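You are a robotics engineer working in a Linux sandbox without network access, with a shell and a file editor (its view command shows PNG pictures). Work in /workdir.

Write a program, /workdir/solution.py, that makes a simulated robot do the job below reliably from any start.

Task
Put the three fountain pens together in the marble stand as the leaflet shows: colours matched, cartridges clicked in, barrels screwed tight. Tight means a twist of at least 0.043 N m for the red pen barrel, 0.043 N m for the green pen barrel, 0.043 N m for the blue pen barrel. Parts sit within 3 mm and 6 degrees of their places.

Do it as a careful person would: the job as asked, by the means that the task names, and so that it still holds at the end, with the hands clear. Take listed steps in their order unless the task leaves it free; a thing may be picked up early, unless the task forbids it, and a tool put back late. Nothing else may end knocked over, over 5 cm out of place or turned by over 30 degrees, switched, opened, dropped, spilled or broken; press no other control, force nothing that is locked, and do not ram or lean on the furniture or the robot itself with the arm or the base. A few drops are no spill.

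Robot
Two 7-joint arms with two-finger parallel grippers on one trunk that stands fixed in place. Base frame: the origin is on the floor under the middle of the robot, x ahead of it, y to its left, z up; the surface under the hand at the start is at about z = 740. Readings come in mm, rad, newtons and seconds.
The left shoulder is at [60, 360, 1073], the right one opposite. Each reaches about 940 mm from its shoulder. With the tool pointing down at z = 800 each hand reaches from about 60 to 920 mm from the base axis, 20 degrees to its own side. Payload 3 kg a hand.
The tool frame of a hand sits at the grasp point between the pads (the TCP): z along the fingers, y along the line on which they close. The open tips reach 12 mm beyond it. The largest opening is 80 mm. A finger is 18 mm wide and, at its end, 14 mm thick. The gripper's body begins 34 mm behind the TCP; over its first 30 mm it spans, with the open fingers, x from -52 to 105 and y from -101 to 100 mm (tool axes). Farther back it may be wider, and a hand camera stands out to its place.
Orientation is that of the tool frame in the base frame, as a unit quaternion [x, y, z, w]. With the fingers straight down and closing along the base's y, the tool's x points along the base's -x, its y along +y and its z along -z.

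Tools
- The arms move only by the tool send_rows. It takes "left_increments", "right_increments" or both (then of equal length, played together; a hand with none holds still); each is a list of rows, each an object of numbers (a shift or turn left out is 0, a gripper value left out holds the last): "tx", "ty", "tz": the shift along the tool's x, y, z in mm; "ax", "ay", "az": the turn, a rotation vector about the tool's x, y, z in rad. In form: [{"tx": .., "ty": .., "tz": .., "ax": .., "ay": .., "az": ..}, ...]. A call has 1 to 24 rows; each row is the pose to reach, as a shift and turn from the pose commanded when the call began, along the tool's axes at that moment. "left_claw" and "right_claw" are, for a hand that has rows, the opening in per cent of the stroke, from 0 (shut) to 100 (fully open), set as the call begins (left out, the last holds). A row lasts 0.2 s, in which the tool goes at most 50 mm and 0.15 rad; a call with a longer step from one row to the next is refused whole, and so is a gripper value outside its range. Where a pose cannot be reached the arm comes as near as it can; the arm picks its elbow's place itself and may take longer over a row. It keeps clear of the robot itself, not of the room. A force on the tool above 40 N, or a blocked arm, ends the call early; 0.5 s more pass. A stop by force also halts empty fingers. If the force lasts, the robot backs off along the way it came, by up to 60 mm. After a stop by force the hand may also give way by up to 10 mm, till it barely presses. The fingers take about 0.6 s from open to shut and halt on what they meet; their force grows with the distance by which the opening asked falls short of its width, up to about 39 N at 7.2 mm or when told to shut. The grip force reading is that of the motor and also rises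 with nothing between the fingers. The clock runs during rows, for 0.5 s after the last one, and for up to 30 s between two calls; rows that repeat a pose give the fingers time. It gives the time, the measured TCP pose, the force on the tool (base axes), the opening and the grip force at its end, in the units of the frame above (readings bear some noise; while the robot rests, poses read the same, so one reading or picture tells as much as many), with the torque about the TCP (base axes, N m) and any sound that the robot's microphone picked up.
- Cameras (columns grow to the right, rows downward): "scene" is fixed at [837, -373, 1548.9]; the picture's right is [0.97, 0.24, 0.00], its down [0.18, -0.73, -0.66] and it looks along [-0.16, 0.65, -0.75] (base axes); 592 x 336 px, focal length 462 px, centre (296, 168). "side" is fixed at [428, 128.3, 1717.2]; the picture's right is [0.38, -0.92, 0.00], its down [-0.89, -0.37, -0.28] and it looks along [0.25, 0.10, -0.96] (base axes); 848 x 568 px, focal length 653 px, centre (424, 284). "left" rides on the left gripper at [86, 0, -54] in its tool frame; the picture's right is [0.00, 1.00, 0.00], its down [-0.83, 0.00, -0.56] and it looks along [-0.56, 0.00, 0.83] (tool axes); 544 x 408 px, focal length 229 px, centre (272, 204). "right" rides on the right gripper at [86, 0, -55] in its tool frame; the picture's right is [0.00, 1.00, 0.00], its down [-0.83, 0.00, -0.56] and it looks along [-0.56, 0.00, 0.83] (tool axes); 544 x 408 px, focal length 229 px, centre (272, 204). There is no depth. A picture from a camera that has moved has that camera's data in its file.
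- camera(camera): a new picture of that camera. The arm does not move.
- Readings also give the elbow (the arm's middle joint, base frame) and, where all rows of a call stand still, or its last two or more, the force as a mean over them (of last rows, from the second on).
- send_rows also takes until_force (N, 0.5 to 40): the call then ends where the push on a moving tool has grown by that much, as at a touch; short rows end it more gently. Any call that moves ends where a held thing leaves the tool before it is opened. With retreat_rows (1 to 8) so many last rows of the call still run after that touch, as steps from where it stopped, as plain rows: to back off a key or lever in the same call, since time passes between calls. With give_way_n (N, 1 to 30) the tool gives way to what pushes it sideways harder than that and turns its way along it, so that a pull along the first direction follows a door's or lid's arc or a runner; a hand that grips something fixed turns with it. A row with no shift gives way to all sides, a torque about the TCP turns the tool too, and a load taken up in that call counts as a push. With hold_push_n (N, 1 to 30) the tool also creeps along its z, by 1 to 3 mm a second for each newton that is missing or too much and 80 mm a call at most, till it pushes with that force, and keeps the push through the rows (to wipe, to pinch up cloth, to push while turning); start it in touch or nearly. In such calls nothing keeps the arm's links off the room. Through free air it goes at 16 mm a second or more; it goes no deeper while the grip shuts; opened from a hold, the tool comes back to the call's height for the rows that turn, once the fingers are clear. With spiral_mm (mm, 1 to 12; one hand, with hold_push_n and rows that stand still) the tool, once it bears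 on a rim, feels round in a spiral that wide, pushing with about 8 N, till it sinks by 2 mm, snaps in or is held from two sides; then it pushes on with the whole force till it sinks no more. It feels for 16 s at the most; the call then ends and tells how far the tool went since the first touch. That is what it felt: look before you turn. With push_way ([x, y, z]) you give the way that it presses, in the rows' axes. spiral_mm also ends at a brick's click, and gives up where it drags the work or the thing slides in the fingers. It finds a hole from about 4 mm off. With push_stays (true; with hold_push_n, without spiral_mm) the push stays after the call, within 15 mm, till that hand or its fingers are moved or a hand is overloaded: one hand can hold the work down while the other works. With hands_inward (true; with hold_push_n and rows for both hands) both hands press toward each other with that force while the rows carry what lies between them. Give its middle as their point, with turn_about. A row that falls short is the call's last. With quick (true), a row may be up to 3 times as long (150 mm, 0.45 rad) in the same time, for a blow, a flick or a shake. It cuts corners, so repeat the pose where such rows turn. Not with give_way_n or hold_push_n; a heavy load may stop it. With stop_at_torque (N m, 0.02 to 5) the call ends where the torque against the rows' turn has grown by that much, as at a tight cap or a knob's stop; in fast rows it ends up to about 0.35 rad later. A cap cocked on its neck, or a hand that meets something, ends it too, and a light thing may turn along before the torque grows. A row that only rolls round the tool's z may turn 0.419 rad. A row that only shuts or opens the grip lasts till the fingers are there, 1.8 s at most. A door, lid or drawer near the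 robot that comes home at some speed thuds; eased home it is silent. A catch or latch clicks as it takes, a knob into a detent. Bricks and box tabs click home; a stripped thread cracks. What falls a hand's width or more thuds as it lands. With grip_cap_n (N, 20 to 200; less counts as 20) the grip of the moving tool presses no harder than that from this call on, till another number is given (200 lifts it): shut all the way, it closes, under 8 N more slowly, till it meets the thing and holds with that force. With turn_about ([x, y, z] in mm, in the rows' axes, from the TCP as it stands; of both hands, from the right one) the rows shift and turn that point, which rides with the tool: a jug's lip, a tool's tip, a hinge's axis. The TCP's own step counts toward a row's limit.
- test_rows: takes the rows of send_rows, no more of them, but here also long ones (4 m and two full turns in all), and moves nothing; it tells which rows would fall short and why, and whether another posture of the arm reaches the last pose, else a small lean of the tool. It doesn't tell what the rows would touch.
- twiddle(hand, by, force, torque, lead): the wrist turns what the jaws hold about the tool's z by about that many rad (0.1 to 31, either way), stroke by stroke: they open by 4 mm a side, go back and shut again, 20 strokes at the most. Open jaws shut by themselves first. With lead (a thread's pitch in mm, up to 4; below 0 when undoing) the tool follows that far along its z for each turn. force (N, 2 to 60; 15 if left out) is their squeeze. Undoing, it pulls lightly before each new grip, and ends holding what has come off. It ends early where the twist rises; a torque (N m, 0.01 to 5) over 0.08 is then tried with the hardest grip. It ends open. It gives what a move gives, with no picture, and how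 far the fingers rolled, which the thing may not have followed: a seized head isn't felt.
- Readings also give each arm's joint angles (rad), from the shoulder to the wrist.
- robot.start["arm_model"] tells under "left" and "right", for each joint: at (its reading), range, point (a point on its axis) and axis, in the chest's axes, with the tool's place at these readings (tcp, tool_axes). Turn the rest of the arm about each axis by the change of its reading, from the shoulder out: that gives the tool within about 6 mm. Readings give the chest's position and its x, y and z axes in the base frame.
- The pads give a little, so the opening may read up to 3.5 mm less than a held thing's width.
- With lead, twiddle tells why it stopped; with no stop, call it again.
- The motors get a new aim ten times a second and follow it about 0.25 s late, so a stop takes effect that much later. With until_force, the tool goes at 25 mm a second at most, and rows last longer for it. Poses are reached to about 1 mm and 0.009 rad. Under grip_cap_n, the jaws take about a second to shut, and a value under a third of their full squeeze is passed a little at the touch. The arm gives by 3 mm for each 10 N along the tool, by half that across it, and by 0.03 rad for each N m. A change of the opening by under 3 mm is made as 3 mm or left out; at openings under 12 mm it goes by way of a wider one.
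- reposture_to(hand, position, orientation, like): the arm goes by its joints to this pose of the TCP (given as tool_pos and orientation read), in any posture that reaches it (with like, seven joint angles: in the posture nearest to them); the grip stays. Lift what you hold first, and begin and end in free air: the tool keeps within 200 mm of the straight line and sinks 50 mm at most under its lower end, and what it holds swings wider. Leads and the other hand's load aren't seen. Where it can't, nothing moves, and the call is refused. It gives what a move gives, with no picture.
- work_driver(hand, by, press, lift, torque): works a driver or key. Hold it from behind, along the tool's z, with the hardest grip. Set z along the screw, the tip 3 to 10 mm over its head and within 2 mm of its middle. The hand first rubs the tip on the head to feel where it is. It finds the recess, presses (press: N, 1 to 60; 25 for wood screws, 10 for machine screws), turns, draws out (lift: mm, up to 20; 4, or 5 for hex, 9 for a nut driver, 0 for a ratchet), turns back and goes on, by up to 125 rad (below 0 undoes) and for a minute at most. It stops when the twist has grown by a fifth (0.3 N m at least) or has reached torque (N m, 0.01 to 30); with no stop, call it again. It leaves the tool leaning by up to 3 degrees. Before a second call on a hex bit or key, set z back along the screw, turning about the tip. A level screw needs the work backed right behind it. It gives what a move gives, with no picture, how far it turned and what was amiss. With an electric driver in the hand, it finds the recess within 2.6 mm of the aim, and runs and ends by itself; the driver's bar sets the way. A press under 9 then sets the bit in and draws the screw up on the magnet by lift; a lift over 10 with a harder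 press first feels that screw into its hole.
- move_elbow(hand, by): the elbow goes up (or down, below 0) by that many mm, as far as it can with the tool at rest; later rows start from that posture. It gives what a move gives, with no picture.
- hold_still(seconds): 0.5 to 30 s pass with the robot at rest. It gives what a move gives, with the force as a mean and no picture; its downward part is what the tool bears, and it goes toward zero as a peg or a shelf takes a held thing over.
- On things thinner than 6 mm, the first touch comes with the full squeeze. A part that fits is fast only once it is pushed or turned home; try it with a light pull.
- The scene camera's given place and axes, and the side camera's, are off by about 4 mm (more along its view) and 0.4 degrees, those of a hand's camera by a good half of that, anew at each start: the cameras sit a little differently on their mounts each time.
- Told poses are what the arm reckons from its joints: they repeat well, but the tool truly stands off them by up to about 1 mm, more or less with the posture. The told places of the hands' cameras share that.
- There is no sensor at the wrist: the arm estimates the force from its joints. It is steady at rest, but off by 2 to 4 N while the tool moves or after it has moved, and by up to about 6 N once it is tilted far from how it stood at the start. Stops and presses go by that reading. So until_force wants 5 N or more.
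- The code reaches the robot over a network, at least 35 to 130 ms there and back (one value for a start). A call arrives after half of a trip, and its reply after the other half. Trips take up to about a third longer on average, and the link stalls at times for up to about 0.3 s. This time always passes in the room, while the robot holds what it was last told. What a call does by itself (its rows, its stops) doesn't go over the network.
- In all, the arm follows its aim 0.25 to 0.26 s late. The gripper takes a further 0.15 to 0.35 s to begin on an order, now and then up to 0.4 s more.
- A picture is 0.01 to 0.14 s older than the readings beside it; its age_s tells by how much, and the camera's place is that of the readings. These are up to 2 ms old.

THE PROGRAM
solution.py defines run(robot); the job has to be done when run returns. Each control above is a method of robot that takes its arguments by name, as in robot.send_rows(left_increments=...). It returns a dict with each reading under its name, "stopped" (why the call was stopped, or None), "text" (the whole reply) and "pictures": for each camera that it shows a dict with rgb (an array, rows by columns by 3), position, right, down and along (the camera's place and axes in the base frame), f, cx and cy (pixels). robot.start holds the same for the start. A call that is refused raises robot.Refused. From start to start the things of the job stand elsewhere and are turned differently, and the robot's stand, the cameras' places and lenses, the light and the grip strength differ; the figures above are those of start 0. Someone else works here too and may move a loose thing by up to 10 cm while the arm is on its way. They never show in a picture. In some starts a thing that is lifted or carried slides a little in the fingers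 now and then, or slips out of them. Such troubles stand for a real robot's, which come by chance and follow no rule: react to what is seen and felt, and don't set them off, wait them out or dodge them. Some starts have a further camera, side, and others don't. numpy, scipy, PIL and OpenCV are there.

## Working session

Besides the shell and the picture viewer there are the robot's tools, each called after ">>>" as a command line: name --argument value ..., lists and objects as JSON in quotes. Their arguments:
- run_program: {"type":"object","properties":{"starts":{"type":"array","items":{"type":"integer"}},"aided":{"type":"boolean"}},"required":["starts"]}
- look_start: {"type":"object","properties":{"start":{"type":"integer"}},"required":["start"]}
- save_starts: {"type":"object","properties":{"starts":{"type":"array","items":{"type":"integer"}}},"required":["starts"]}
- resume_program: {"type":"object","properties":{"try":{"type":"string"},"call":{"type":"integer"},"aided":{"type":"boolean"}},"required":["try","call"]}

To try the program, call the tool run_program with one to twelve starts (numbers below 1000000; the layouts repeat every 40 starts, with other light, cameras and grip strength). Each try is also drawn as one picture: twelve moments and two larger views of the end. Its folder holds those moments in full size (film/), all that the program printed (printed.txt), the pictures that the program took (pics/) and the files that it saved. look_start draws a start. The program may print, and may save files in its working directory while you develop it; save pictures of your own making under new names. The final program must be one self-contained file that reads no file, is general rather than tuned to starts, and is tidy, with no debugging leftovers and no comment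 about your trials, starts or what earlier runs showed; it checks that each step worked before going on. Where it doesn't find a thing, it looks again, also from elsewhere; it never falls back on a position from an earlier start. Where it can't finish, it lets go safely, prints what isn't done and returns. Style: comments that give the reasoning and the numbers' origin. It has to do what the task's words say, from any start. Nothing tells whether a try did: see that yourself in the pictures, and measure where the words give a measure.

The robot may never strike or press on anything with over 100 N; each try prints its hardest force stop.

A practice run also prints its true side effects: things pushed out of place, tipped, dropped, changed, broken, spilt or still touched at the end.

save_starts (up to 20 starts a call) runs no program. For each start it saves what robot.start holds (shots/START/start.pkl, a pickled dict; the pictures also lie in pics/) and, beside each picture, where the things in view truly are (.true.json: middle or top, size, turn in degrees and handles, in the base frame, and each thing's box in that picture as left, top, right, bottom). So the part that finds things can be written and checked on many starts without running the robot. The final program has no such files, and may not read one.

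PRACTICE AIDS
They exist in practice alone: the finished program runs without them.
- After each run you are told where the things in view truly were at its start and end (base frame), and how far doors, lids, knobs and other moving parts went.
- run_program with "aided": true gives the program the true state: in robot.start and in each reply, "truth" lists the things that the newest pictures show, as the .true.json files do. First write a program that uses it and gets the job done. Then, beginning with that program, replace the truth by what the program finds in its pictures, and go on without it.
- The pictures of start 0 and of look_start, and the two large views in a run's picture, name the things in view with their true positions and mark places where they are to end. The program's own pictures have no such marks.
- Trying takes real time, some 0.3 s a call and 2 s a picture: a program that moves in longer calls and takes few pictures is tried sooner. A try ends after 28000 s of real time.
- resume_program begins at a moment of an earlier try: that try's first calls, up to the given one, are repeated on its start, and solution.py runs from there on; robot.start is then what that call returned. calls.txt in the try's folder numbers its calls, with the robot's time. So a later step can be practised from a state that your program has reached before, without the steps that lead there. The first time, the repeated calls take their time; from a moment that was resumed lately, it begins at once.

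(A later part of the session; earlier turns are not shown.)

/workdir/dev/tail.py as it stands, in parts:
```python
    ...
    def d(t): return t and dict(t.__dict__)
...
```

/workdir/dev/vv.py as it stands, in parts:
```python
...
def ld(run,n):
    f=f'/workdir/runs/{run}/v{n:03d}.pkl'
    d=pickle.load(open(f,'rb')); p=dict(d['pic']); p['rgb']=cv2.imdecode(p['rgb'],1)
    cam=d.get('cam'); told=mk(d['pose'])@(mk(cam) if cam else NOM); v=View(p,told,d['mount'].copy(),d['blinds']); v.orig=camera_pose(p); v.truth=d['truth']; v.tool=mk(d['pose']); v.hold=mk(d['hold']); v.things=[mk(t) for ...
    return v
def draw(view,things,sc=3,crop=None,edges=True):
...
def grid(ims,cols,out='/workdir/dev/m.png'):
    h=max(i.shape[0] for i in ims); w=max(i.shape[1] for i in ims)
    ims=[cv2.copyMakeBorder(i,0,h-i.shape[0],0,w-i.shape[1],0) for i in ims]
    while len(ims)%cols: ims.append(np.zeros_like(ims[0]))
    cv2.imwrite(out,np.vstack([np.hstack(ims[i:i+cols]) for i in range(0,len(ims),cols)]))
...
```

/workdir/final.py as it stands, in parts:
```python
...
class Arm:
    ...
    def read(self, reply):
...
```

```bash
cd /workdir/dev && grep -n "look" ../runs/037_start1121/log.txt | awk '$2>=205 && $2<=220' | cut -c1-50; python3 - <<'E'
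from vv import *
import re
L=open('../runs/037_start1121/log.txt').read()
ns=[int(n) for t,n in re.findall(r'^ *([\d.]+) #\d+ +look \w+ v(\d+)',L,re.M) if 206<float(t)<220]
L=open('../runs/037_start1119/log.txt').read()
ms=[int(n) for t,n in re.findall(r'^ *([\d.]+) #\d+ +look \w+ v(\d+)',L,re.M) if 300<float(t)<307]
L=open('../runs/037_start1118/log.txt').read()
grid([draw(v,[t for t in v.things if t.name==('section','green')],1) for v in [ld('037_start1121',n) for n in ns]]+[draw(v,[t for t in v.things if t.name==('section','red')],1) for v in [ld('037_start1119',n) for n in ms]]+[draw(v,[t for t in v.things if t.name==('barrel','green')],1) for v in [ld('037_start1118',98)]],3)
E
cat mc.py
```

```text
178: 205.1 #126    look left v30
191: 214.1 #128    look left v31
193: 216.6 #130    look left v32
195: 219.2 #132    look left v33
import sys,time
from common import load
exec(open('/workdir/final.py').read())
from vt import true_things
np.set_printoptions(suppress=True,precision=0,linewidth=250)
rng=np.random.default_rng(int(sys.argv[1]))
for s in map(int,sys.argv[2:]):
    st,T=load(s)
    class R: start=st; Refused=ValueError
    try: TT=[Thing(t.kind,t.colour,t.place,t.axes,t.sunk) for t in true_things(T)]
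    except KeyError: continue
    TT[0].place[2]=RING_HEIGHT
    j=Job(R)
    for kind in KINDS+('section',):
        sc=Scene(); sc.stand=TT[0]; c=COLOURS[rng.integers(3)]
        for t in TT[1:]: sc.note(t)
        j.mark_room(*sc.spots())
        for t in TT[1:]:
            if KINDS.index(t.kind)<KINDS.index(kind) or t.kind==kind and t.colour!=c and rng.random()<.5: sc.loose.pop(t.name); sc.seated.add(t.name)
        a,b=sc.places[kind,c],sc.seat((kind,c)).place
        solid=np.vstack([sc.stand.balls(),*sc.homes.values()])
        for _ in range(500):
            p=level(a+(b-a)*rng.random()+rng.normal(0,45,3)); ax=turn(rng.random()*7*UP)@X
            part=fallen(kind,c,TABLE+RADIUS[kind],ax); part=part.shifted(p)
            B=part.balls(); d=np.linalg.norm(B[:,None,:2]-solid[:,:2],axis=2).min(1)
            if d.min()>RADIUS[kind]+3: where='table'; break
            if d[6]<7:
                near=solid[np.hypot(*(solid[:,:2]-p[:2]).T)<8]; part=part.shifted((near[:,2].min()-TABLE)*UP); where='on%d'%near[:,2].min()
                o=sc.obstacles(part)
                if (np.linalg.norm(part.balls()[:,None,:3]-o[:,:3],axis=2)-o[:,3]).min()>RADIUS[kind]: break
        sc.note(part); t0=time.time()
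        try:
            arm,way=plan_fetch(sc,j.arms,part,[]); g=part@way; r='OK %s skew %.0f lean %.0f along %.0f'%(arm.hand,np.degrees(np.arcsin(abs(way.axes[2,1]))),np.degrees(np.arccos(-g.axis[2])),way.place[2])
        except Trouble as e: r='FAIL'
        o=sc.obstacles(part); print(s,kind,where,'gap %.0f'%np.hypot(*(o[:,:2]-p[:2]).T).min(),r,'%.0fs'%(time.time()-t0),flush=True)
```

View /workdir/dev/m.png

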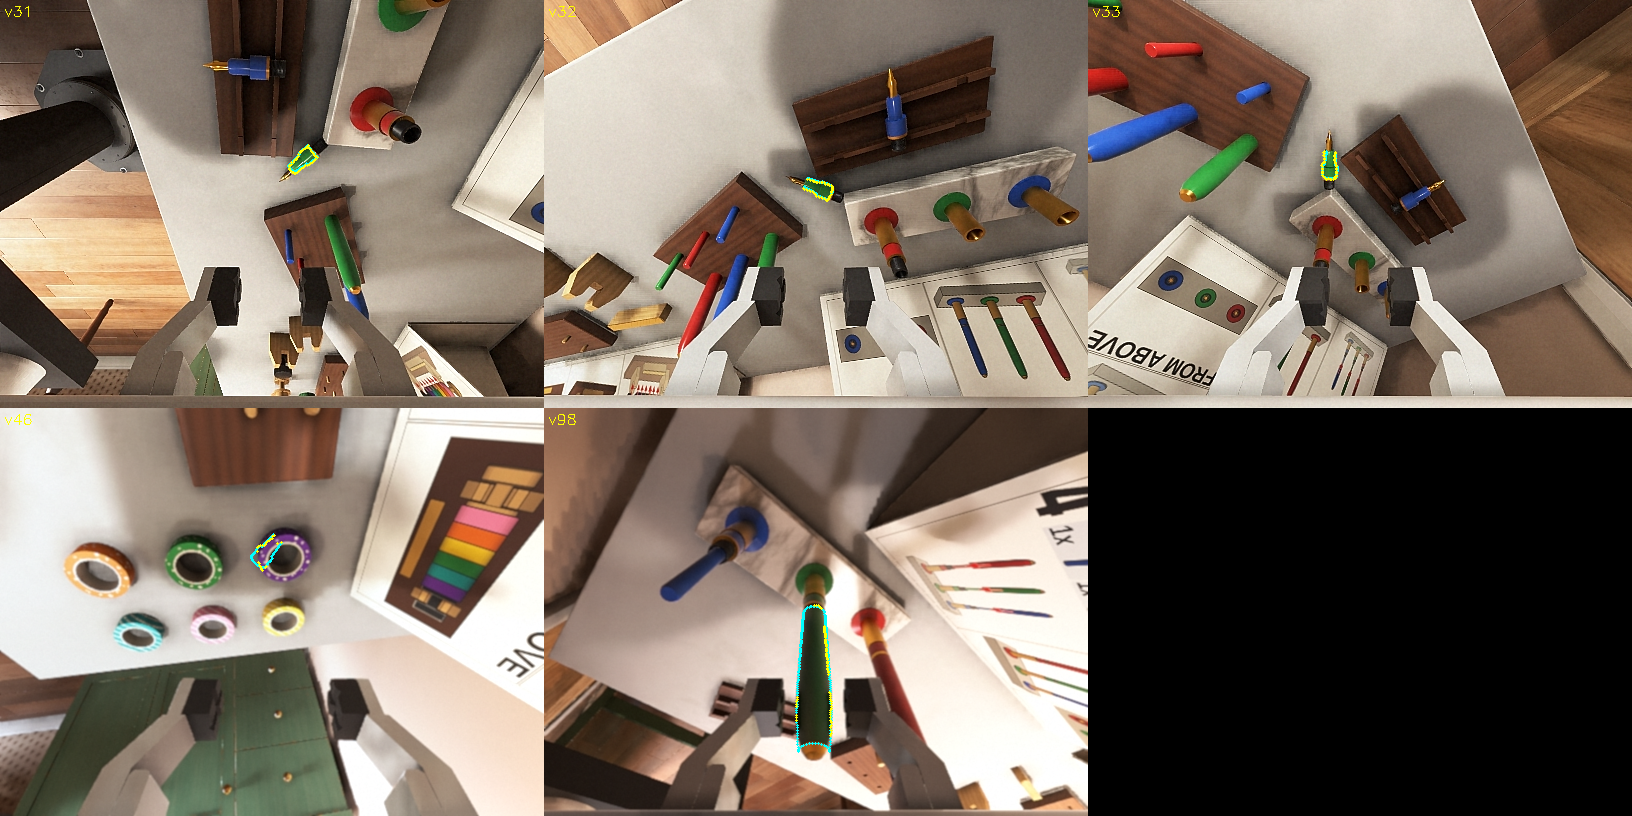

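```bash
cd /workdir && cp -r src src_v7 && ls && wc -l src/*.py && cat dev/build.sh && cat src/a_head.py src/b_kit.py
```

```text
dev
final.py
final_v4.py
pics
runs
shots
solution.py
src
src_v1
src_v2
src_v3
src_v4
src_v5
src_v6
src_v7
start0
  107 src/a_head.py
  150 src/b_kit.py
  241 src/c_vision.py
  257 src/d_arm.py
  387 src/e_scene.py
  529 src/f_job.py
 1671 total
cd /workdir; cat src/*.py > final.py; if [ "$1" = final ]; then cp final.py solution.py; else cat final.py dev/tail.py $1 > solution.py; fi; python3 -c "import ast;ast.parse(open('/workdir/solution.py').read())"; wc -l final.py
"""Assembles three fountain pens in their marble stand, in the leaflet's order.

All lengths are mm, angles rad, forces N, in the robot's base frame unless said otherwise.
"""
import collections
import copy
import itertools
import re

import cv2
import numpy as np
from scipy.spatial.transform import Rotation

X, Y, UP = np.eye(3)
DEGREE = np.pi / 180
TABLE = 740.0                       # height of the work surface, from the task


class Trouble(Exception):
    """A step did not work out; the text says what was seen or felt."""


# ---------------------------------------------------------------------------------------------
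# Geometry

def turn(vector):
    return Rotation.from_rotvec(vector).as_matrix()


def turn_of(matrix):
    return Rotation.from_matrix(matrix).as_rotvec()


def norm(v):
    return float(np.linalg.norm(v))


def unit(v):
    return v / np.linalg.norm(v, axis=-1, keepdims=True)


def level(v):
    return v * [1, 1, 0]


def bearing(v):
    return np.arctan2(v[1], v[0])


def frame(z, x):
    """The axes with this z, and with x as near to the given one as can be."""
    z = unit(np.asarray(z, float))
    x = unit(x - z * (z @ x))
    return np.array([x, np.cross(z, x), z]).T


class Pose:
    """A place and three axes (the columns). a @ b is b, given in a's axes, in the outer ones."""

    def __init__(self, place, axes):
        self.place, self.axes = np.array(place, float), np.array(axes, float)

    def __matmul__(self, other):
        return other.put(self.carry(other.place), self.axes @ other.axes)

    def put(self, place, axes):
        twin = copy.copy(self)
        twin.place, twin.axes = place, axes
        return twin

    def shifted(self, shift):
        return self.put(self.place + shift, self.axes)

    def inverse(self):
        return Pose(-self.place @ self.axes, self.axes.T)

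    def carry(self, points):
        return self.place + points @ self.axes.T

    def local(self, points):
        return (points - self.place) @ self.axes

    @property
    def axis(self):
        return self.axes[:, 2]

    def at(self, along):
        return self.place + along * self.axis


def upright(place, spin=0.0):
    return Pose(place, turn(spin * UP))


class Hull:
    """The convex outline, seen from above, of some places: how far they reach in 24 directions."""
    WAYS = turn(np.outer(np.arange(24) * np.pi / 12, UP)) @ X

    def __init__(self, places):
        reach = np.asarray(places) @ self.WAYS.T
        self.bounds = reach.max(0)
        self.middle = self.bounds @ self.WAYS / 12

    def excess(self, points):
        return (points @ self.WAYS.T - self.bounds).max(-1)


# ---------------------------------------------------------------------------------------------
# The kit. Every part is round, so it is given by its radius along its axis. The axis runs from
# the nib's end to the barrel's, and 0 is the part's middle.

COLOURS = ('red', 'green', 'blue')              # the sockets' order along the stand's x
KINDS = ('section', 'cartridge', 'barrel')      # the leaflet's order
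HALF_LENGTH = {'section': 31.0, 'cartridge': 30.0, 'barrel': 44.0}
RADIUS = {'section': 7.5, 'cartridge': 3.5, 'barrel': 7.5}
# The coloured stretch of each part, as (place on the axis, radius). Only this is looked for:
# gold, black and white change too much with the light and with what lies behind them.
PAINT = {
    'section': [(-10.5, 4.5), (5.0, 5.8), (5.0, 7.3), (16.4, 7.3)],
    'cartridge': [(-22.0, 3.45), (29.3, 3.45), (29.3, 0.0)],
    'barrel': [(-44.0, 7.25), (15.0, 7.25), (31.0, 6.75), (44.2, 5.3)],
    'ring': [(0.0, 16.7), (1.0, 16.7), (8.0, 0.0)],
}
SOCKET_PITCH = 68.0
RING_HEIGHT = TABLE + 22.5          # the coloured rings lie on the marble
RIM_HEIGHT = TABLE + 62.0           # top of the brass sockets
RACK_HEIGHT = TABLE + 21.0          # cartridges stand 16 deep in it, barrels on pegs on it
# Height of each part's middle as it is laid out, and when it has been set into its pen.
LAID_OUT = {'section': TABLE + 21.3, 'cartridge': RACK_HEIGHT + 14.0, 'barrel': RACK_HEIGHT + 44.0}
SEATED = {'section': RIM_HEIGHT - 5.0, 'cartridge': RIM_HEIGHT + 44.0, 'barrel': RIM_HEIGHT + 61.0}
THREAD_TURNS, THREAD_PITCH = 4.0, 0.75          # from resting on the thread to the barrel's stop


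def outline(profile, eye, spacing, sunk=False):
    """Points on the edge of a round coloured shape seen from eye, both in the shape's axes, and
    beside each point one a little along the edge and one a little inside the colour."""
    across = max(np.hypot(eye[0], eye[1]), 1e-6)
    if profile[-1][0] == profile[-2][0] and eye[2] - profile[-1][0] < across / 2:
        profile = profile[:-1]      # seen at under 27 degrees, a glossy flat end mirrors the room

    def point(s, r, phi):
        phi = phi + bearing(eye)
        return np.stack(np.broadcast_arrays(r * np.cos(phi), r * np.sin(phi), s), -1)

    # Each band of the surface faces the eye within an angle +-seen around the eye's bearing.
    bands = list(zip(profile, profile[1:]))
    seen = [np.arccos(np.clip((r0 * (s1 - s0) + (r1 - r0) * (eye[2] - s0))
                              / max(across * (s1 - s0), 1e-9), -1, 1))
            for (s0, r0), (s1, r1) in bands]
    edge, along, inside = [], [], []
    for i, ((s0, r0), (s1, r1)) in enumerate(bands):
        if 0 < seen[i] < np.pi:     # the band's two flanks
            count = max(2, int((s1 - s0) / spacing))
            t = (np.arange(count) + 0.5) / count
            for phi in (seen[i], -seen[i]):
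                s, r = s0 + t * (s1 - s0), r0 + t * (r1 - r0)
                edge.append(point(s, r, phi))
                along.append(point(s + 0.01 * (s1 - s0), r + 0.01 * (r1 - r0), phi))
                inside.append(point(s, r, 0.7 * phi))
    for i, (s, r) in enumerate(profile):    # the arcs where a band in sight meets one that isn't
        below, above = ([0.0] + seen)[i], (seen + [0.0])[i]
        low, high = sorted((below, above))
        count = int(r * (high - low) / spacing + 0.5)
        # The colour goes on beyond a step, and beyond a lower end that is seen from below or in a hole.
        step = sum(s == other for other, radius in profile if radius) > 1 or (i == 0 and (sunk or eye[2] < s))
        if count and not step:
            s_in, r_in = profile[i - 1 if below > above else i + 1]
            for side in (1, -1):
                phi = side * (low + (high - low) * (np.arange(count) + 0.5) / count)
                edge.append(point(s, r, phi))
                along.append(point(s, r, phi + 0.02))
                inside.append(point(s + 0.05 * (s_in - s), r + 0.05 * (r_in - r), phi))
    if not edge:
        return np.zeros((3, 0, 3))
    return np.array([np.concatenate(part) for part in (edge, along, inside)])


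class Thing(Pose):
    """A part or the stand: its middle, its axes (z is its own axis) and its coloured shapes."""

    def __init__(self, kind, colour, place, axes, sunk=0.0, pivot=0.0):
        super().__init__(place, axes)
        self.kind, self.colour = kind, colour
        self.sunk = sunk            # so much of its lower end is hidden in a hole
        self.pivot = pivot          # the place on its axis that it would tilt about
        self.fallen = False         # then its height and tilt are not known beforehand
        self.examined = False       # whether it has been looked at from near by

    def __str__(self):
        return f'{self.colour} {self.kind}' if self.colour else self.kind

    @property
    def name(self):
        return self.kind, self.colour

    @property
    def stands(self):
        return self.axis[2] > 0.9

    def moved(self, step):
        """A copy that is shifted by step[:3] and turned by step[3:], along its own axes."""
        axes = self.axes @ turn(step[3:])
        return self.put(self.carry(step[:3] + self.pivot * UP) - self.pivot * axes[:, 2], axes)

    def shapes(self):
        """(colour, offset, profile) of each coloured shape."""
        if self.kind == 'stand':
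            return [(c, X * SOCKET_PITCH * (i - 1), PAINT['ring']) for i, c in enumerate(COLOURS)]
        low = self.sunk - HALF_LENGTH[self.kind]
        profile = PAINT[self.kind]
        first = max(i for i, (s, _) in enumerate(profile) if i == 0 or s <= low)
        start = (max(low, profile[first][0]), profile[first][1])
        return [(self.colour, np.zeros(3), [start] + profile[first + 1:])]

    def outlines(self, eye, spacing):
        """(colour, outline) of each of its shapes. eye and the outlines are in its own axes."""
        return [(colour, outline(profile, eye - offset, spacing, self.sunk > 0) + offset)
                for colour, offset, profile in self.shapes()]

    def balls(self):
        """Rows of (x, y, z, radius) that fill the thing, for keeping clear of it."""
        if self.kind == 'stand':    # a slab of 200 by 60 with three tubes of 16 across
            local = [(x, y, 0, 0) for x in range(-100, 101, 10) for y in range(-30, 31, 10)]
            local += [(SOCKET_PITCH * i, 0, RIM_HEIGHT - RING_HEIGHT - z, 8)
                      for i in (-1, 0, 1) for z in range(7, 40, 6)]
        else:
            radius = RADIUS[self.kind]
            end = HALF_LENGTH[self.kind] - radius
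            local = [(0, 0, s, radius) for s in np.linspace(-end, end, 13)]
            if self.kind == 'section':      # only its step is that thick
                local = [(0, 0, s, radius if 8 < s < 16 else 4.0 + 2.0 * (s > -12)) for s in range(-27, 26, 4)]
        local = np.array(local, float)
        return np.column_stack([self.carry(local[:, :3]), local[:, 3]])


def laid_out(kind, colour, spin=0.0):
    """A part as it lies in the tray or stands in the rack, yet without its place on the table."""
    if kind == 'section':
        return Thing(kind, colour, LAID_OUT[kind] * UP, frame(turn(spin * UP) @ X, UP))
    sunk = max(RACK_HEIGHT - LAID_OUT[kind] + HALF_LENGTH[kind], 0.0)
    return Thing(kind, colour, LAID_OUT[kind] * UP, np.eye(3), sunk)


def fallen(kind, colour, height, axis):
    """A part that has been let go of, yet without its place on the table."""
    part = Thing(kind, colour, height * UP, frame(axis, UP if axis[2] == 0 else X))
    part.fallen = True
    return part


def seated(stand, kind, colour):
    """A part in its pen. The section is loose in its socket, so the pen tilts about the rim."""
    middle = stand.carry(X * SOCKET_PITCH * (COLOURS.index(colour) - 1)) + (SEATED[kind] - RING_HEIGHT) * UP
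    sunk = {'section': 36.0, 'cartridge': 12.0, 'barrel': 0.0}[kind]
    return Thing(kind, colour, middle, np.eye(3), sunk, RIM_HEIGHT - SEATED[kind])
```

```bash
cd /workdir && cat src/c_vision.py src/d_arm.py
```

```text
# ---------------------------------------------------------------------------------------------
# Seeing

FIXED = 1e-6                        # leeway of a number that is not to be fitted
# A hand camera's error, from the task: about 2.3 mm, more of it along the view, and 0.25 degrees.
MOUNT_LEEWAY = np.array([1.6, 1.6, 3.2, 0.004, 0.004, 0.004])


def sample(image, pixels):
    """The image's values at these points (pixel i has its middle at i + 0.5), 0 outside it."""
    flat = (pixels.reshape(-1, 2) - 0.5).astype(np.float32)
    rows = -(-len(flat) // 1024)    # cv2.remap takes maps of under 32768 a side
    grid = np.resize(flat, (rows, 1024, 2))
    values = cv2.remap(image, grid, None, cv2.INTER_LINEAR)
    return values.reshape(rows * 1024, -1)[:len(flat)].reshape(pixels.shape[:-1] + image.shape[2:])


def camera_pose(picture):
    return Pose(picture['position'], np.transpose([picture[k] for k in ('right', 'down', 'along')]))


class View:
    """One picture. mount is the camera's shift and turn off its told pose, in its own axes;
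    it is shared by all pictures of that camera, so a calibration corrects earlier ones too.
    blinds holds the corners of boxes that block the sight."""

    def __init__(self, picture, told, mount, blinds=()):
        self.told, self.mount = told, mount
        self.focal = picture['f']
        self.centre = np.array([picture['cx'], picture['cy']])
        self.rgb = np.asarray(picture['rgb'], np.float32)
        # Ratios of the channels don't depend on brightness. Table, wood, marble and brass all
        # lie near ln(R/G) + ln(B/G) = 0 with R >= G >= B; each tint runs from 0 at that band's
        # edge to 1 at the paint's own ratio. Adding 8 grey levels quiets the grain in the dark.
        log = np.log(cv2.GaussianBlur(self.rgb, (0, 0), 0.6) + 8.0)
        r, b = log[..., 0] - log[..., 1], log[..., 2] - log[..., 1]
        self.tint = {'red': np.clip((np.minimum(r + b, r) - 0.22) / 0.4, 0, 1),
                     'green': np.clip(np.minimum(-r, -b) / 0.35, 0, 1),
                     'blue': np.clip((np.minimum(b, b - r) - 0.02) / 0.3, 0, 1),
                     'black': -log[..., 1]}
        self.free = np.pad(np.ones(np.subtract(r.shape, 8), np.float32), 4)
        for points in blinds:
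            self.blind(points)

    def blind(self, points, margin=0):
        hull = cv2.convexHull(np.clip(self.project(points), -5000, 5000).astype(np.int32))
        cv2.fillConvexPoly(self.free, hull, 0)
        cv2.polylines(self.free, [hull], True, 0, 1 + 2 * margin)

    def without(self, colour, things):
        """A copy that is blind where these things show that colour, and 2 pixels around."""
        twin = copy.copy(self)
        twin.free = self.free.copy()
        for thing in things:
            for paint, (edge, _, _) in thing.outlines(thing.local(self.pose().place), 2.0):
                if paint == colour and len(edge):
                    twin.blind(thing.carry(edge), 2)
        return twin

    def pose(self, step=np.zeros(6)):
        mount = self.mount + step
        return self.told @ Pose(mount[:3], turn(mount[3:]))

    def project(self, points, step=np.zeros(6)):
        local = self.pose(step).local(points)
        return self.centre + self.focal * local[..., :2] / np.maximum(local[..., 2:], 1e-3)

    def shows(self, pixels):
        return sample(self.free, pixels) > 0.99


class Pads(Pose):
    """The black rubber pads of a hand, with a view of them. They lie as near to its camera as a
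    held part does, and their place is known, so they tell where the camera sits."""
    # A pad's corners as the camera sees them, in tool axes with y counted from the pad's face.
    CORNERS = np.array([(9.6, 1.5, 8.9), (9.6, 9.0, 8.9), (9.6, 9.0, -5.0), (-9.6, 9.0, -5.0), (-9.6, 1.5, -5.0)])

    def __init__(self, tool, opening, view):
        super().__init__(tool.place, tool.axes)
        self.view = view
        starts, ends = self.CORNERS[:-1] + opening / 2 * Y, self.CORNERS[1:] + opening / 2 * Y
        edge = starts + np.linspace(0.2, 0.8, 10)[:, None, None] * (ends - starts)
        one = np.reshape([edge, edge + 0.01 * (ends - starts), 0.9 * edge + 0.1 * starts.mean(0)], (3, -1, 3))
        self.outline = np.concatenate([one, one * [1, -1, 1]], axis=1)

    def outlines(self, eye, spacing):
        return [('black', self.outline)]

    def guess_mount(self):
        """Shifts the camera so that the pads are darkest inside their outline and lightest around it."""
        view = self.view
        view.mount[:] = 0
        edge, _, inside = self.carry(self.outline)
        shifts = np.array(list(itertools.product(np.arange(-4, 4.1, 0.5), repeat=3))) * MOUNT_LEEWAY[:3]
        inner, outer = (sample(view.tint['black'], view.project(points - (shifts @ view.told.axes.T)[:, None]))
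                        for points in (inside, 2 * edge - inside))
        view.mount[:3] = shifts[np.argmax((inner - outer).sum(1))]


class Edges:
    """Where a view shows the edge of a thing's colour, searched across the expected outline."""

    def __init__(self, thing, view, reach):
        self.view = view
        eye = thing.local(view.pose().place)
        spacing = max(1.0, 1.5 * norm(eye) / view.focal)
        offsets = np.arange(-reach - 2.0, reach + 2.1, 0.5)
        points, normals, found, self.expected = [], [], [], 0
        for colour, local in thing.outlines(eye, spacing):
            if not local.size:
                continue
            edge, along, inside = view.project(thing.carry(local))
            keep = view.shows(edge) & (np.abs(along - edge).sum(1) > 1e-6)
            if not keep.any():
                continue
            self.expected += keep.sum()
            edge, tangent = edge[keep], unit((along - edge)[keep])
            normal = tangent[:, ::-1] * [1, -1]
            normal *= np.where(((edge - inside[keep]) * normal).sum(1) < 0, -1, 1)[:, None]
            # The colour ends where the tint drops most, the nearer place winning a tie.
            tint = sample(view.tint[colour], edge[:, None] + offsets[:, None] * normal[:, None])
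            drop = tint[:, :-8] - tint[:, 8:]
            steep = tint[:, 3:-5] - tint[:, 5:-3]
            best = np.argmax(drop + steep - 0.3 * np.abs(offsets[4:-4]) / reach, axis=1)
            good = drop[np.arange(len(best)), best] > 0.3
            rough = edge + offsets[4:-4][best, None] * normal
            # The tint's edge shifts with the background's brightness. The half-way mix of the
            # two sides' colours doesn't, and the sum of the mix across the edge gives its place.
            cut = sample(view.rgb, rough[:, None] + np.linspace(-2.5, 2.5, 11)[:, None] * normal[:, None])
            inner, outer = cut[:, :2].mean(1), cut[:, -2:].mean(1)
            contrast = inner - outer
            mix = ((cut - outer[:, None]) * contrast[:, None]).sum(2) / ((contrast ** 2).sum(1)[:, None] + 1)
            shift = 0.5 * np.clip(mix[:, 2:-2], 0, 1).sum(1) - 1.75
            points.append(local[0][keep][good])
            normals.append(normal[good])
            found.append((rough + shift[:, None] * normal)[good])
        self.points, self.normals, self.found = (
            np.concatenate(a) if a else np.zeros((0, n))
            for a, n in ((points, 3), (normals, 2), (found, 2)))

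    def misses(self, thing, camera_step=np.zeros(6)):
        """How many pixels the thing's outline lies outside each edge that was found."""
        pixels = self.view.project(thing.carry(self.points), camera_step)
        return ((pixels - self.found) * self.normals).sum(1)


def agreement(thing, views):
    """The share of the thing's outline that the views show within a pixel of where it should be."""
    edges = [Edges(thing, view, 2.0) for view in views]
    hits = sum((np.abs(e.misses(thing)) < 1.0).sum() for e in edges)
    return hits / max(sum(e.expected for e in edges), 20)


def fit(thing, leeway, views, reaches=(7.0, 4.0, 2.0, 2.0), pads=None):
    """Moves the thing till its outline lies on the edges in the views. The leeway holds the likely
    error of each of the six numbers of Thing.moved. Given the Pads of the views' hand, it fits
    the camera's mount as well."""
    leeway = np.concatenate([leeway, MOUNT_LEEWAY])
    step = np.concatenate([np.zeros(6), views[0].mount])
    free = np.arange(12 if pads else 6)
    nudges = np.diag(([0.05] * 3 + [5e-4] * 3) * 2)[free]

    def misses(nudge):
        now = thing.moved(step[:6] + nudge[:6])
        return np.concatenate([e.misses(now, nudge[6:]) for e in edges] + [e.misses(pads, nudge[6:]) for e in fixed])

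    for reach in reaches:
        edges = [Edges(thing.moved(step[:6]), view, reach) for view in views]
        fixed = [Edges(pads, pads.view, reach)] if pads else []
        for _ in range(3):
            miss = misses(np.zeros(12))
            slope = np.array([(misses(nudge) - miss) / nudge.sum() for nudge in nudges])
            # Cauchy weights shed hidden and wrong edges. Neighbouring edge points err alike,
            # so each counts as if it were off by 1.5 pixels.
            weighted = slope / (1 + (miss / (0.3 * reach)) ** 2) / 1.5 ** 2
            prior = np.diag(leeway[free] ** -2.0)
            change = np.zeros(12)
            change[free] = -np.linalg.solve(prior + weighted @ slope.T, prior @ step[free] + weighted @ miss)
            step += change
            views[0].mount += change[6:]
    return thing.moved(step[:6])


def likeness(thing, places, views):
    """For each of the places: how much more the thing's colour shows inside its outline than
    beside it if it stood there. It is the mean over the views that show the place, of which
    there must be two if there are two views."""
    scores, shown = [], []
    for view in views:
        inner, outer = [], []
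        for colour, offset, profile in thing.shapes():
            middles = places + thing.axes @ offset
            (s0, r0), (s1, _) = profile[0], profile[-1]
            if thing.kind == 'stand':
                around = np.array([turn(UP * a)[:, 0] for a in np.arange(8) * np.pi / 4])
                inside, beside = (middles[:, None] + r * around for r in (r0 - 3.0, r0 + 5.0))
            else:
                along = np.array([*np.linspace(s0 + 2, s1 - 2, 6), s0 - 9, s1 + 9])
                core = middles[:, None] + along[:, None] * thing.axis
                aside = unit(np.cross(thing.axis, core - view.pose().place) + 1e-9)
                front = core + r0 * np.cross(thing.axis, aside)
                inside, ends = front[:, :6], np.stack([front[:, 6], core[:, 7]], axis=1)
                aside = aside[:, :6] * (RADIUS[thing.kind] + 3.0)
                beside = np.concatenate([core[:, :6] + aside, core[:, :6] - aside, ends, ends], axis=1)
            inner.append(sample(view.tint[colour], view.project(inside)).mean(1))
            outer.append(sample(view.tint[colour], view.project(beside)).mean(1))
        scores.append(np.mean(inner, 0) - np.mean(outer, 0) - np.std(inner, 0))
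        shown.append(view.shows(view.project(places)))
    count = np.sum(shown, axis=0)
    return np.sum(np.multiply(scores, shown), axis=0) / np.maximum(count, 1) * (count >= min(2, len(views)))


def search(poses, views, middle, span, count=6):
    """The likeliest few places, within span of middle, for a thing in one of these poses.
    Each pose is a Thing at the right height. Drawings on the leaflet fall away where there
    are two views, as they don't lie at that height in both."""
    steps = np.arange(-span, span, 2.5)
    grid = np.stack(np.meshgrid(steps + middle[0], steps + middle[1], [0.0]), -1).reshape(-1, 3)
    colour, _, profile = poses[0].shapes()[len(poses[0].shapes()) // 2]
    near = [cv2.dilate(view.tint[colour], np.ones((15, 15) if poses[0].kind == 'stand' else (3, 3)))
            for view in views]
    core = 0.2 * profile[0][0] + 0.8 * profile[-1][0]   # lower down, a glossy part mirrors the rack
    found, spots = [], {}
    for pose in poses:
        height = round(pose.at(core)[2], 1)
        if height not in spots:     # only where that place on it falls on its colour
            hits = sum(sample(image, view.project(grid + height * UP)) > 0.5
                       for image, view in zip(near, views))
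            spots[height] = grid[hits >= min(2, len(views))] + height * UP
        if len(spots[height]):
            places = spots[height] - core * pose.axis
            score = likeness(pose, places, views)
            found += [(score[i], pose, places[i]) for i in np.argsort(-score)[:40] if score[i] > 0.2]
    best = []
    for score, pose, place in sorted(found, key=lambda item: -item[0]):
        if len(best) < count and all(norm(place - b.place) > 8 or pose.axis @ b.axis < 0 for b in best):
            best.append(pose.put(place, pose.axes))
    return best



# ---------------------------------------------------------------------------------------------
# The arms

PAD = 3.4                           # the pads' middle lies so far beyond the TCP
TIP = 12.0                          # and their ends so far
EMPTY = 3.0                         # the thinnest part is 7 wide, and the pads give by up to 3.5
ROW_KEYS = ('tx', 'ty', 'tz', 'ax', 'ay', 'az')
ROW_SHIFT, ROW_TURN = 40.0, 0.145   # just under what send_rows allows a row
TOUCH = 8.0                         # above the 2 to 6 N by which the force reading may be off


def hand_boxes(opening):
    """The hand as boxes (low corner, high corner) in tool axes. The first five are in sight of
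    its camera."""
    boxes = []
    for side in (1, -1):
        inner = side * opening / 2
        boxes += [[(-9, inner, -10), (9, inner + side * 14, TIP)],          # finger's end
                  [(-10.5, inner, -34), (10.5, inner + side * 27, -10)]]    # finger's root
    boxes += [[(-22, -101, -50), (22, 101, -34)], [(-32, -101, -100), (32, 101, -50)],  # body
              [(-52, -15, -85), (-28, 15, -47)], [(30, -17, -100), (115, 17, -45)],     # plug, camera
              [(-45, -45, -290), (45, 45, -100)]]                                       # wrist
    return np.sort(np.array(boxes, float), axis=1)


def corners(boxes):
    return np.array([list(itertools.product(*box.T)) for box in boxes])


def clearance(pose, opening, balls):
    """The narrowest gap between a hand at this pose and the balls."""
    boxes = hand_boxes(opening)
    points = pose.local(balls[:, :3])[:, None]
    outside = np.maximum(np.maximum(boxes[:, 0] - points, points - boxes[:, 1]), 0)
    return np.min(np.linalg.norm(outside, axis=2) - balls[:, 3:], initial=1000.0)


def grasp(along, pitch, spin=0.0, depth=PAD):
    """The tool's pose in a part's axes, with the pads at that place on its axis. At pitch 0 the
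    hand comes over the part's upper end; at 90 degrees it comes from the side, along the part's
    x turned by spin, with its camera toward the nib's end."""
    axes = turn(spin * UP) @ np.diag([-1.0, 1.0, -1.0]) @ turn(-pitch * Y)
    return Pose(along * UP - depth * axes[:, 2], axes)


class Arm:
    """One arm with its hand and camera."""

    def __init__(self, robot, hand):
        self.robot, self.hand = robot, hand
        model = robot.start['arm_model'][hand]
        chest = Pose(robot.start['chest position'], np.transpose(robot.start['chest axes']))
        self.zero, self.limits = np.array(model['at']), np.array(model['range']).T
        self.points = chest.carry(np.array(model['point']))
        self.directions = unit(np.array(model['axis']) @ chest.axes.T)
        tool = np.transpose(model['tool_axes'])
        self.tool = chest @ Pose(model['tcp'], frame(tool[:, 2], tool[:, 0]))
        self.shoulder = self.points[1]
        self.side = np.sign(self.shoulder[1])
        self.mount = np.zeros(6)
        self.calibrated = False
        self.hold = None            # the part in the fingers, in tool axes
        self.room = None            # a Hull of the places that are known to be free
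        self.clicked = False
        self.read(robot.start)
        self.aim = self.pose        # the commanded pose, which rows are reckoned from
        # A picture's own place may lie 1 mm off the tool's readings. The moves go by the
        # readings, so all later views are placed by them too.
        picture = robot.start['pictures'][hand]
        self.camera = self.pose.inverse() @ camera_pose(picture)
        self.pads = Pads(self.pose, self.opening, View(picture, camera_pose(picture), self.mount))
        self.pads.guess_mount()

    def __str__(self):
        return f'{self.hand} hand'

    def read(self, reply):
        axes = Rotation.from_quat(reply[f'{self.hand}_orientation']).as_matrix()
        self.pose = Pose(reply[f'{self.hand}_tool_pos'], axes)
        self.joints = np.array(reply[f'{self.hand}_joint angles'])
        self.force = np.array(reply[f'{self.hand}_force'])
        self.opening = reply[f'{self.hand}_grip_width']
        self.stopped = reply['stopped']
        self.clicked |= bool(re.search('heard:.*(snap|click)', reply['text']))

    def call(self, control, goal, **arguments):
        self.read(getattr(self.robot, control)(**arguments))
        # A free move ends within about 1 mm of its goal, off by a new amount each time.
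        missed = norm(goal.place - self.pose.place) > 1.5 or norm(goal.axes - self.pose.axes) > 0.03
        self.aim = self.pose if self.stopped or missed else goal
        if self.hold and self.opening < EMPTY:
            part, self.hold = self.hold, None
            raise Trouble(f'the {part} has slipped out of the {self}')

    def outward(self, place):
        return unit(level(place - self.shoulder))

    # Kinematics

    def forward(self, joints):
        """For rows of joint angles: the TCP's place and axes, and each joint's point and axis."""
        axes, shift = np.tile(np.eye(3), (len(joints), 1, 1)), np.zeros((len(joints), 3))
        points, directions = [], []
        for i in range(7):
            points.append(axes @ self.points[i] + shift)
            directions.append(axes @ self.directions[i])
            spin = turn(directions[i] * (joints[:, i:i + 1] - self.zero[i]))
            axes = spin @ axes
            shift = np.einsum('nij,nj->ni', spin, shift - points[i]) + points[i]
        return (axes @ self.tool.place + shift, axes @ self.tool.axes,
                np.stack(points, 1), np.stack(directions, 1))

    def postures(self, poses, guess=None):
        """Joint angles for each pose, and what each posture costs: infinite where the pose is out
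        of reach, and rising as the elbow straightens, a joint nears its stop or the arm juts out."""
        places, axes = np.array([p.place for p in poses]), np.array([p.axes for p in poses])
        if guess is not None:
            return self.solve(places, axes, guess)
        guess = np.tile([0.0, 0.3, 0.0, 1.8, 0.0, 1.0, 0.0], (len(poses), 1))   # elbow up
        guess[:, 0] = bearing((places - self.shoulder).T) * self.directions[0, 2]
        rest = Rotation.from_matrix(self.forward(guess)[1].transpose(0, 2, 1) @ axes).as_quat()
        roll = 2 * np.arctan2(rest[:, 2], rest[:, 3]) * np.sign(self.directions[6] @ self.tool.axis)
        middle = self.limits[:, 6].mean()
        roll = (roll - middle + np.pi) % (2 * np.pi) - np.pi
        guess[:, 6] = middle + roll
        joints, costs = self.solve(places, axes, guess)
        # The hand can't roll all the way round. Near the gap, the other way round may be better.
        again = np.flatnonzero(np.abs(roll) > 2.2)
        if len(again):
            guess[:, 6] -= 2 * np.pi * np.sign(roll)
            other, cost = self.solve(places[again], axes[again], guess[again])
            better = cost < costs[again]
            joints[again[better]], costs[again[better]] = other[better], cost[better]
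        return joints, costs

    def solve(self, places, axes, guess):
        joints = np.array(guess, float)
        easy = self.limits + [[0.5], [-0.5]]
        easy[0, 3] = 1.2            # the elbow is straight at 0.47
        for step in range(50):
            # The spare freedom keeps the joints in their easy ranges, and else tips the elbow toward
            # the other arm, away from any side wall. The way to do that flips as the elbow passes
            # over the shoulder, at -0.25 of the second joint. The last joint is left to itself, as
            # the real arm doesn't swing its elbow to spare it.
            wish = np.clip(joints, *easy) - joints
            wish[:, 2] = np.clip(-0.25 - joints[:, 1], -0.2, 0.2) - joints[:, 2]
            weight = (wish != 0) * np.array([2, 2, 0.5, 6, 2, 2, 0]) * 1000 * (step < 40)
            place, now, points, directions = self.forward(joints)
            miss = np.hstack([places - place, 200 * turn_of(axes @ now.transpose(0, 2, 1))])
            error = np.linalg.norm(miss, axis=1)
            slope = np.concatenate([np.cross(directions, place[:, None] - points), 200 * directions], 2)
            matrix = slope @ slope.transpose(0, 2, 1) + np.eye(7) * (weight + 10 + 3 * error[:, None])[:, None]
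            pull = np.einsum('nij,nj->ni', slope, miss) + weight * wish
            change = np.linalg.solve(matrix, pull[..., None])[..., 0]
            joints += change * 0.3 / np.maximum(np.abs(change).max(1, keepdims=True), 0.3)
            joints[:, 3] = np.maximum(joints[:, 3], 0.6)
        room = np.minimum(joints - self.limits[0], self.limits[1] - joints).min(1)
        # At an elbow angle of 0.8 the arm has 10 mm left, more than the model is off by.
        cost = 10 * np.maximum(1.2 - joints[:, 3], 0) + 10 * np.maximum(0.35 - room, 0)
        # Walls and the leaflet aren't looked for. Being flat, they lie outside the hull of free
        # places, and a wall about 100 beyond it at the nearest. Elbow and wrist are 150 thick.
        hand = np.einsum('nij,kj->nki', axes, corners(hand_boxes(0.0)[4:]).reshape(-1, 3)) + places[:, None]
        out = np.maximum(self.room.excess(hand).max(1), self.room.excess(points[:, (3, 5)]).max(1) + 75)
        cost += np.maximum(out - 55, 0) / 25 + np.maximum(out - 85, 0) / 2
        return joints, np.where((error < 1) & (room > 0.12) & (joints[:, 3] > 0.8), cost, np.inf)

    # Moves

    def follow(self, poses, **options):
        """Sends the poses as rows, in as many calls as it takes. True if nothing stopped it."""
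        for first in range(0, len(poses), 24):
            batch = poses[first:first + 24]
            steps = [self.aim.inverse() @ pose for pose in batch]
            rows = [dict(zip(ROW_KEYS, map(float, [*s.place, *turn_of(s.axes)]))) for s in steps]
            self.call('send_rows', batch[-1], **{f'{self.hand}_increments': rows}, **options)
            if self.stopped:
                return False
        return True

    def route(self, *legs):
        """Poses along straight legs, each given as (goal, longest step)."""
        poses = [self.aim]
        for goal, step in legs:
            start = poses[-1]
            shift, spin = goal.place - start.place, turn_of(goal.axes @ start.axes.T)
            count = int(max(norm(shift) / step, norm(spin) / ROW_TURN)) + 1
            poses += [Pose(start.place + t * shift, turn(t * spin) @ start.axes)
                      for t in np.arange(1, count + 1) / count]
        return poses[1:]

    def move(self, goal, step=ROW_SHIFT):
        if not self.follow(self.route((goal, step))):
            raise Trouble(f'the {self} was stopped: {self.stopped}')

    def feel(self, *legs):
        """Goes along the legs till it touches something. Returns the way left to the last goal."""
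        self.follow(self.route(*legs), until_force=TOUCH)
        return norm(legs[-1][0].place - self.pose.place)

    def push(self, poses, force, **options):
        """Follows the poses while it presses straight down with that force."""
        return self.follow(poses, hold_push_n=force, push_way=(-UP @ self.aim.axes).tolist(), **options)

    def ease(self, force):
        """Takes a push off again: under it, the commanded pose lies 0.6 mm a newton lower."""
        self.follow([self.aim.shifted(0.55 * force * UP)])

    def grip(self, opening):
        self.follow([self.aim], **{f'{self.hand}_claw': opening / 0.8})

    def reposture(self, goal, joints):
        try:
            self.call('reposture_to', goal, hand=self.hand, position=goal.place.tolist(), like=joints.tolist(),
                      orientation=Rotation.from_matrix(goal.axes).as_quat().tolist())
        except self.robot.Refused:  # rows come as near as they can, and keep clear of the other arm
            self.follow(self.route((goal, ROW_SHIFT)), until_force=2 * TOUCH)
        if self.stopped:
            raise Trouble(f'the {self} was stopped: {self.stopped}')

    def lowest(self, pose):
        """The height of the lowest point of the hand and of what it holds, at that pose."""
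        low = pose.carry(corners(hand_boxes(30.0)))[..., 2].min()
        if self.hold:
            balls = (pose @ self.hold).balls()
            low = min(low, (balls[:, 2] - balls[:, 3]).min())
        return low

    def above(self, pose, floor):
        return pose.shifted(max(floor - self.lowest(pose), 0) * UP)

    def travel(self, goal, floor, back=130.0):
        """Goes to a pose in free air, staying above the floor. It goes by its joints, as rows let
        the elbow wander, and in stretches short enough to keep the point that far back from the
        TCP near a straight line. With the hand's middle, neither of its ends swings wide."""
        (last,), (cost,) = self.postures([goal])
        if np.isinf(cost):
            raise Trouble(f'the {self} cannot reach {goal.place.round()}')
        if self.lowest(self.pose) < floor - 5:
            self.move(self.above(self.aim, floor))
        start, shift = self.pose.at(-back), goal.at(-back) - self.pose.at(-back)
        change = last - self.joints
        count = int(max(norm(shift) / 220, np.abs(change[:6]).max() / 0.9, abs(change[6]) / 1.6,
                        norm(goal.axis - self.pose.axis) / 0.5)) + 1
        shares = np.arange(1, count + 1) / count
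        blend = self.joints + shares[:, None] * change
        poses = [self.above(Pose(start + t * shift + back * axes[:, 2], axes), floor + 15)  # the way sags
                 for t, axes in zip(shares[:-1], self.forward(blend)[1])] + [goal]
        for pose, joints, cost in zip(poses, *self.postures(poses, blend)):
            if np.isfinite(cost) or pose is goal:
                self.reposture(pose, last if pose is goal else joints)

    def look(self):
        picture = self.robot.camera(camera=self.hand)['pictures'][self.hand]
        blinds = self.pose.carry(corners(hand_boxes(self.opening)[:5]))
        return View(picture, self.pose @ self.camera, self.mount, blinds)
```

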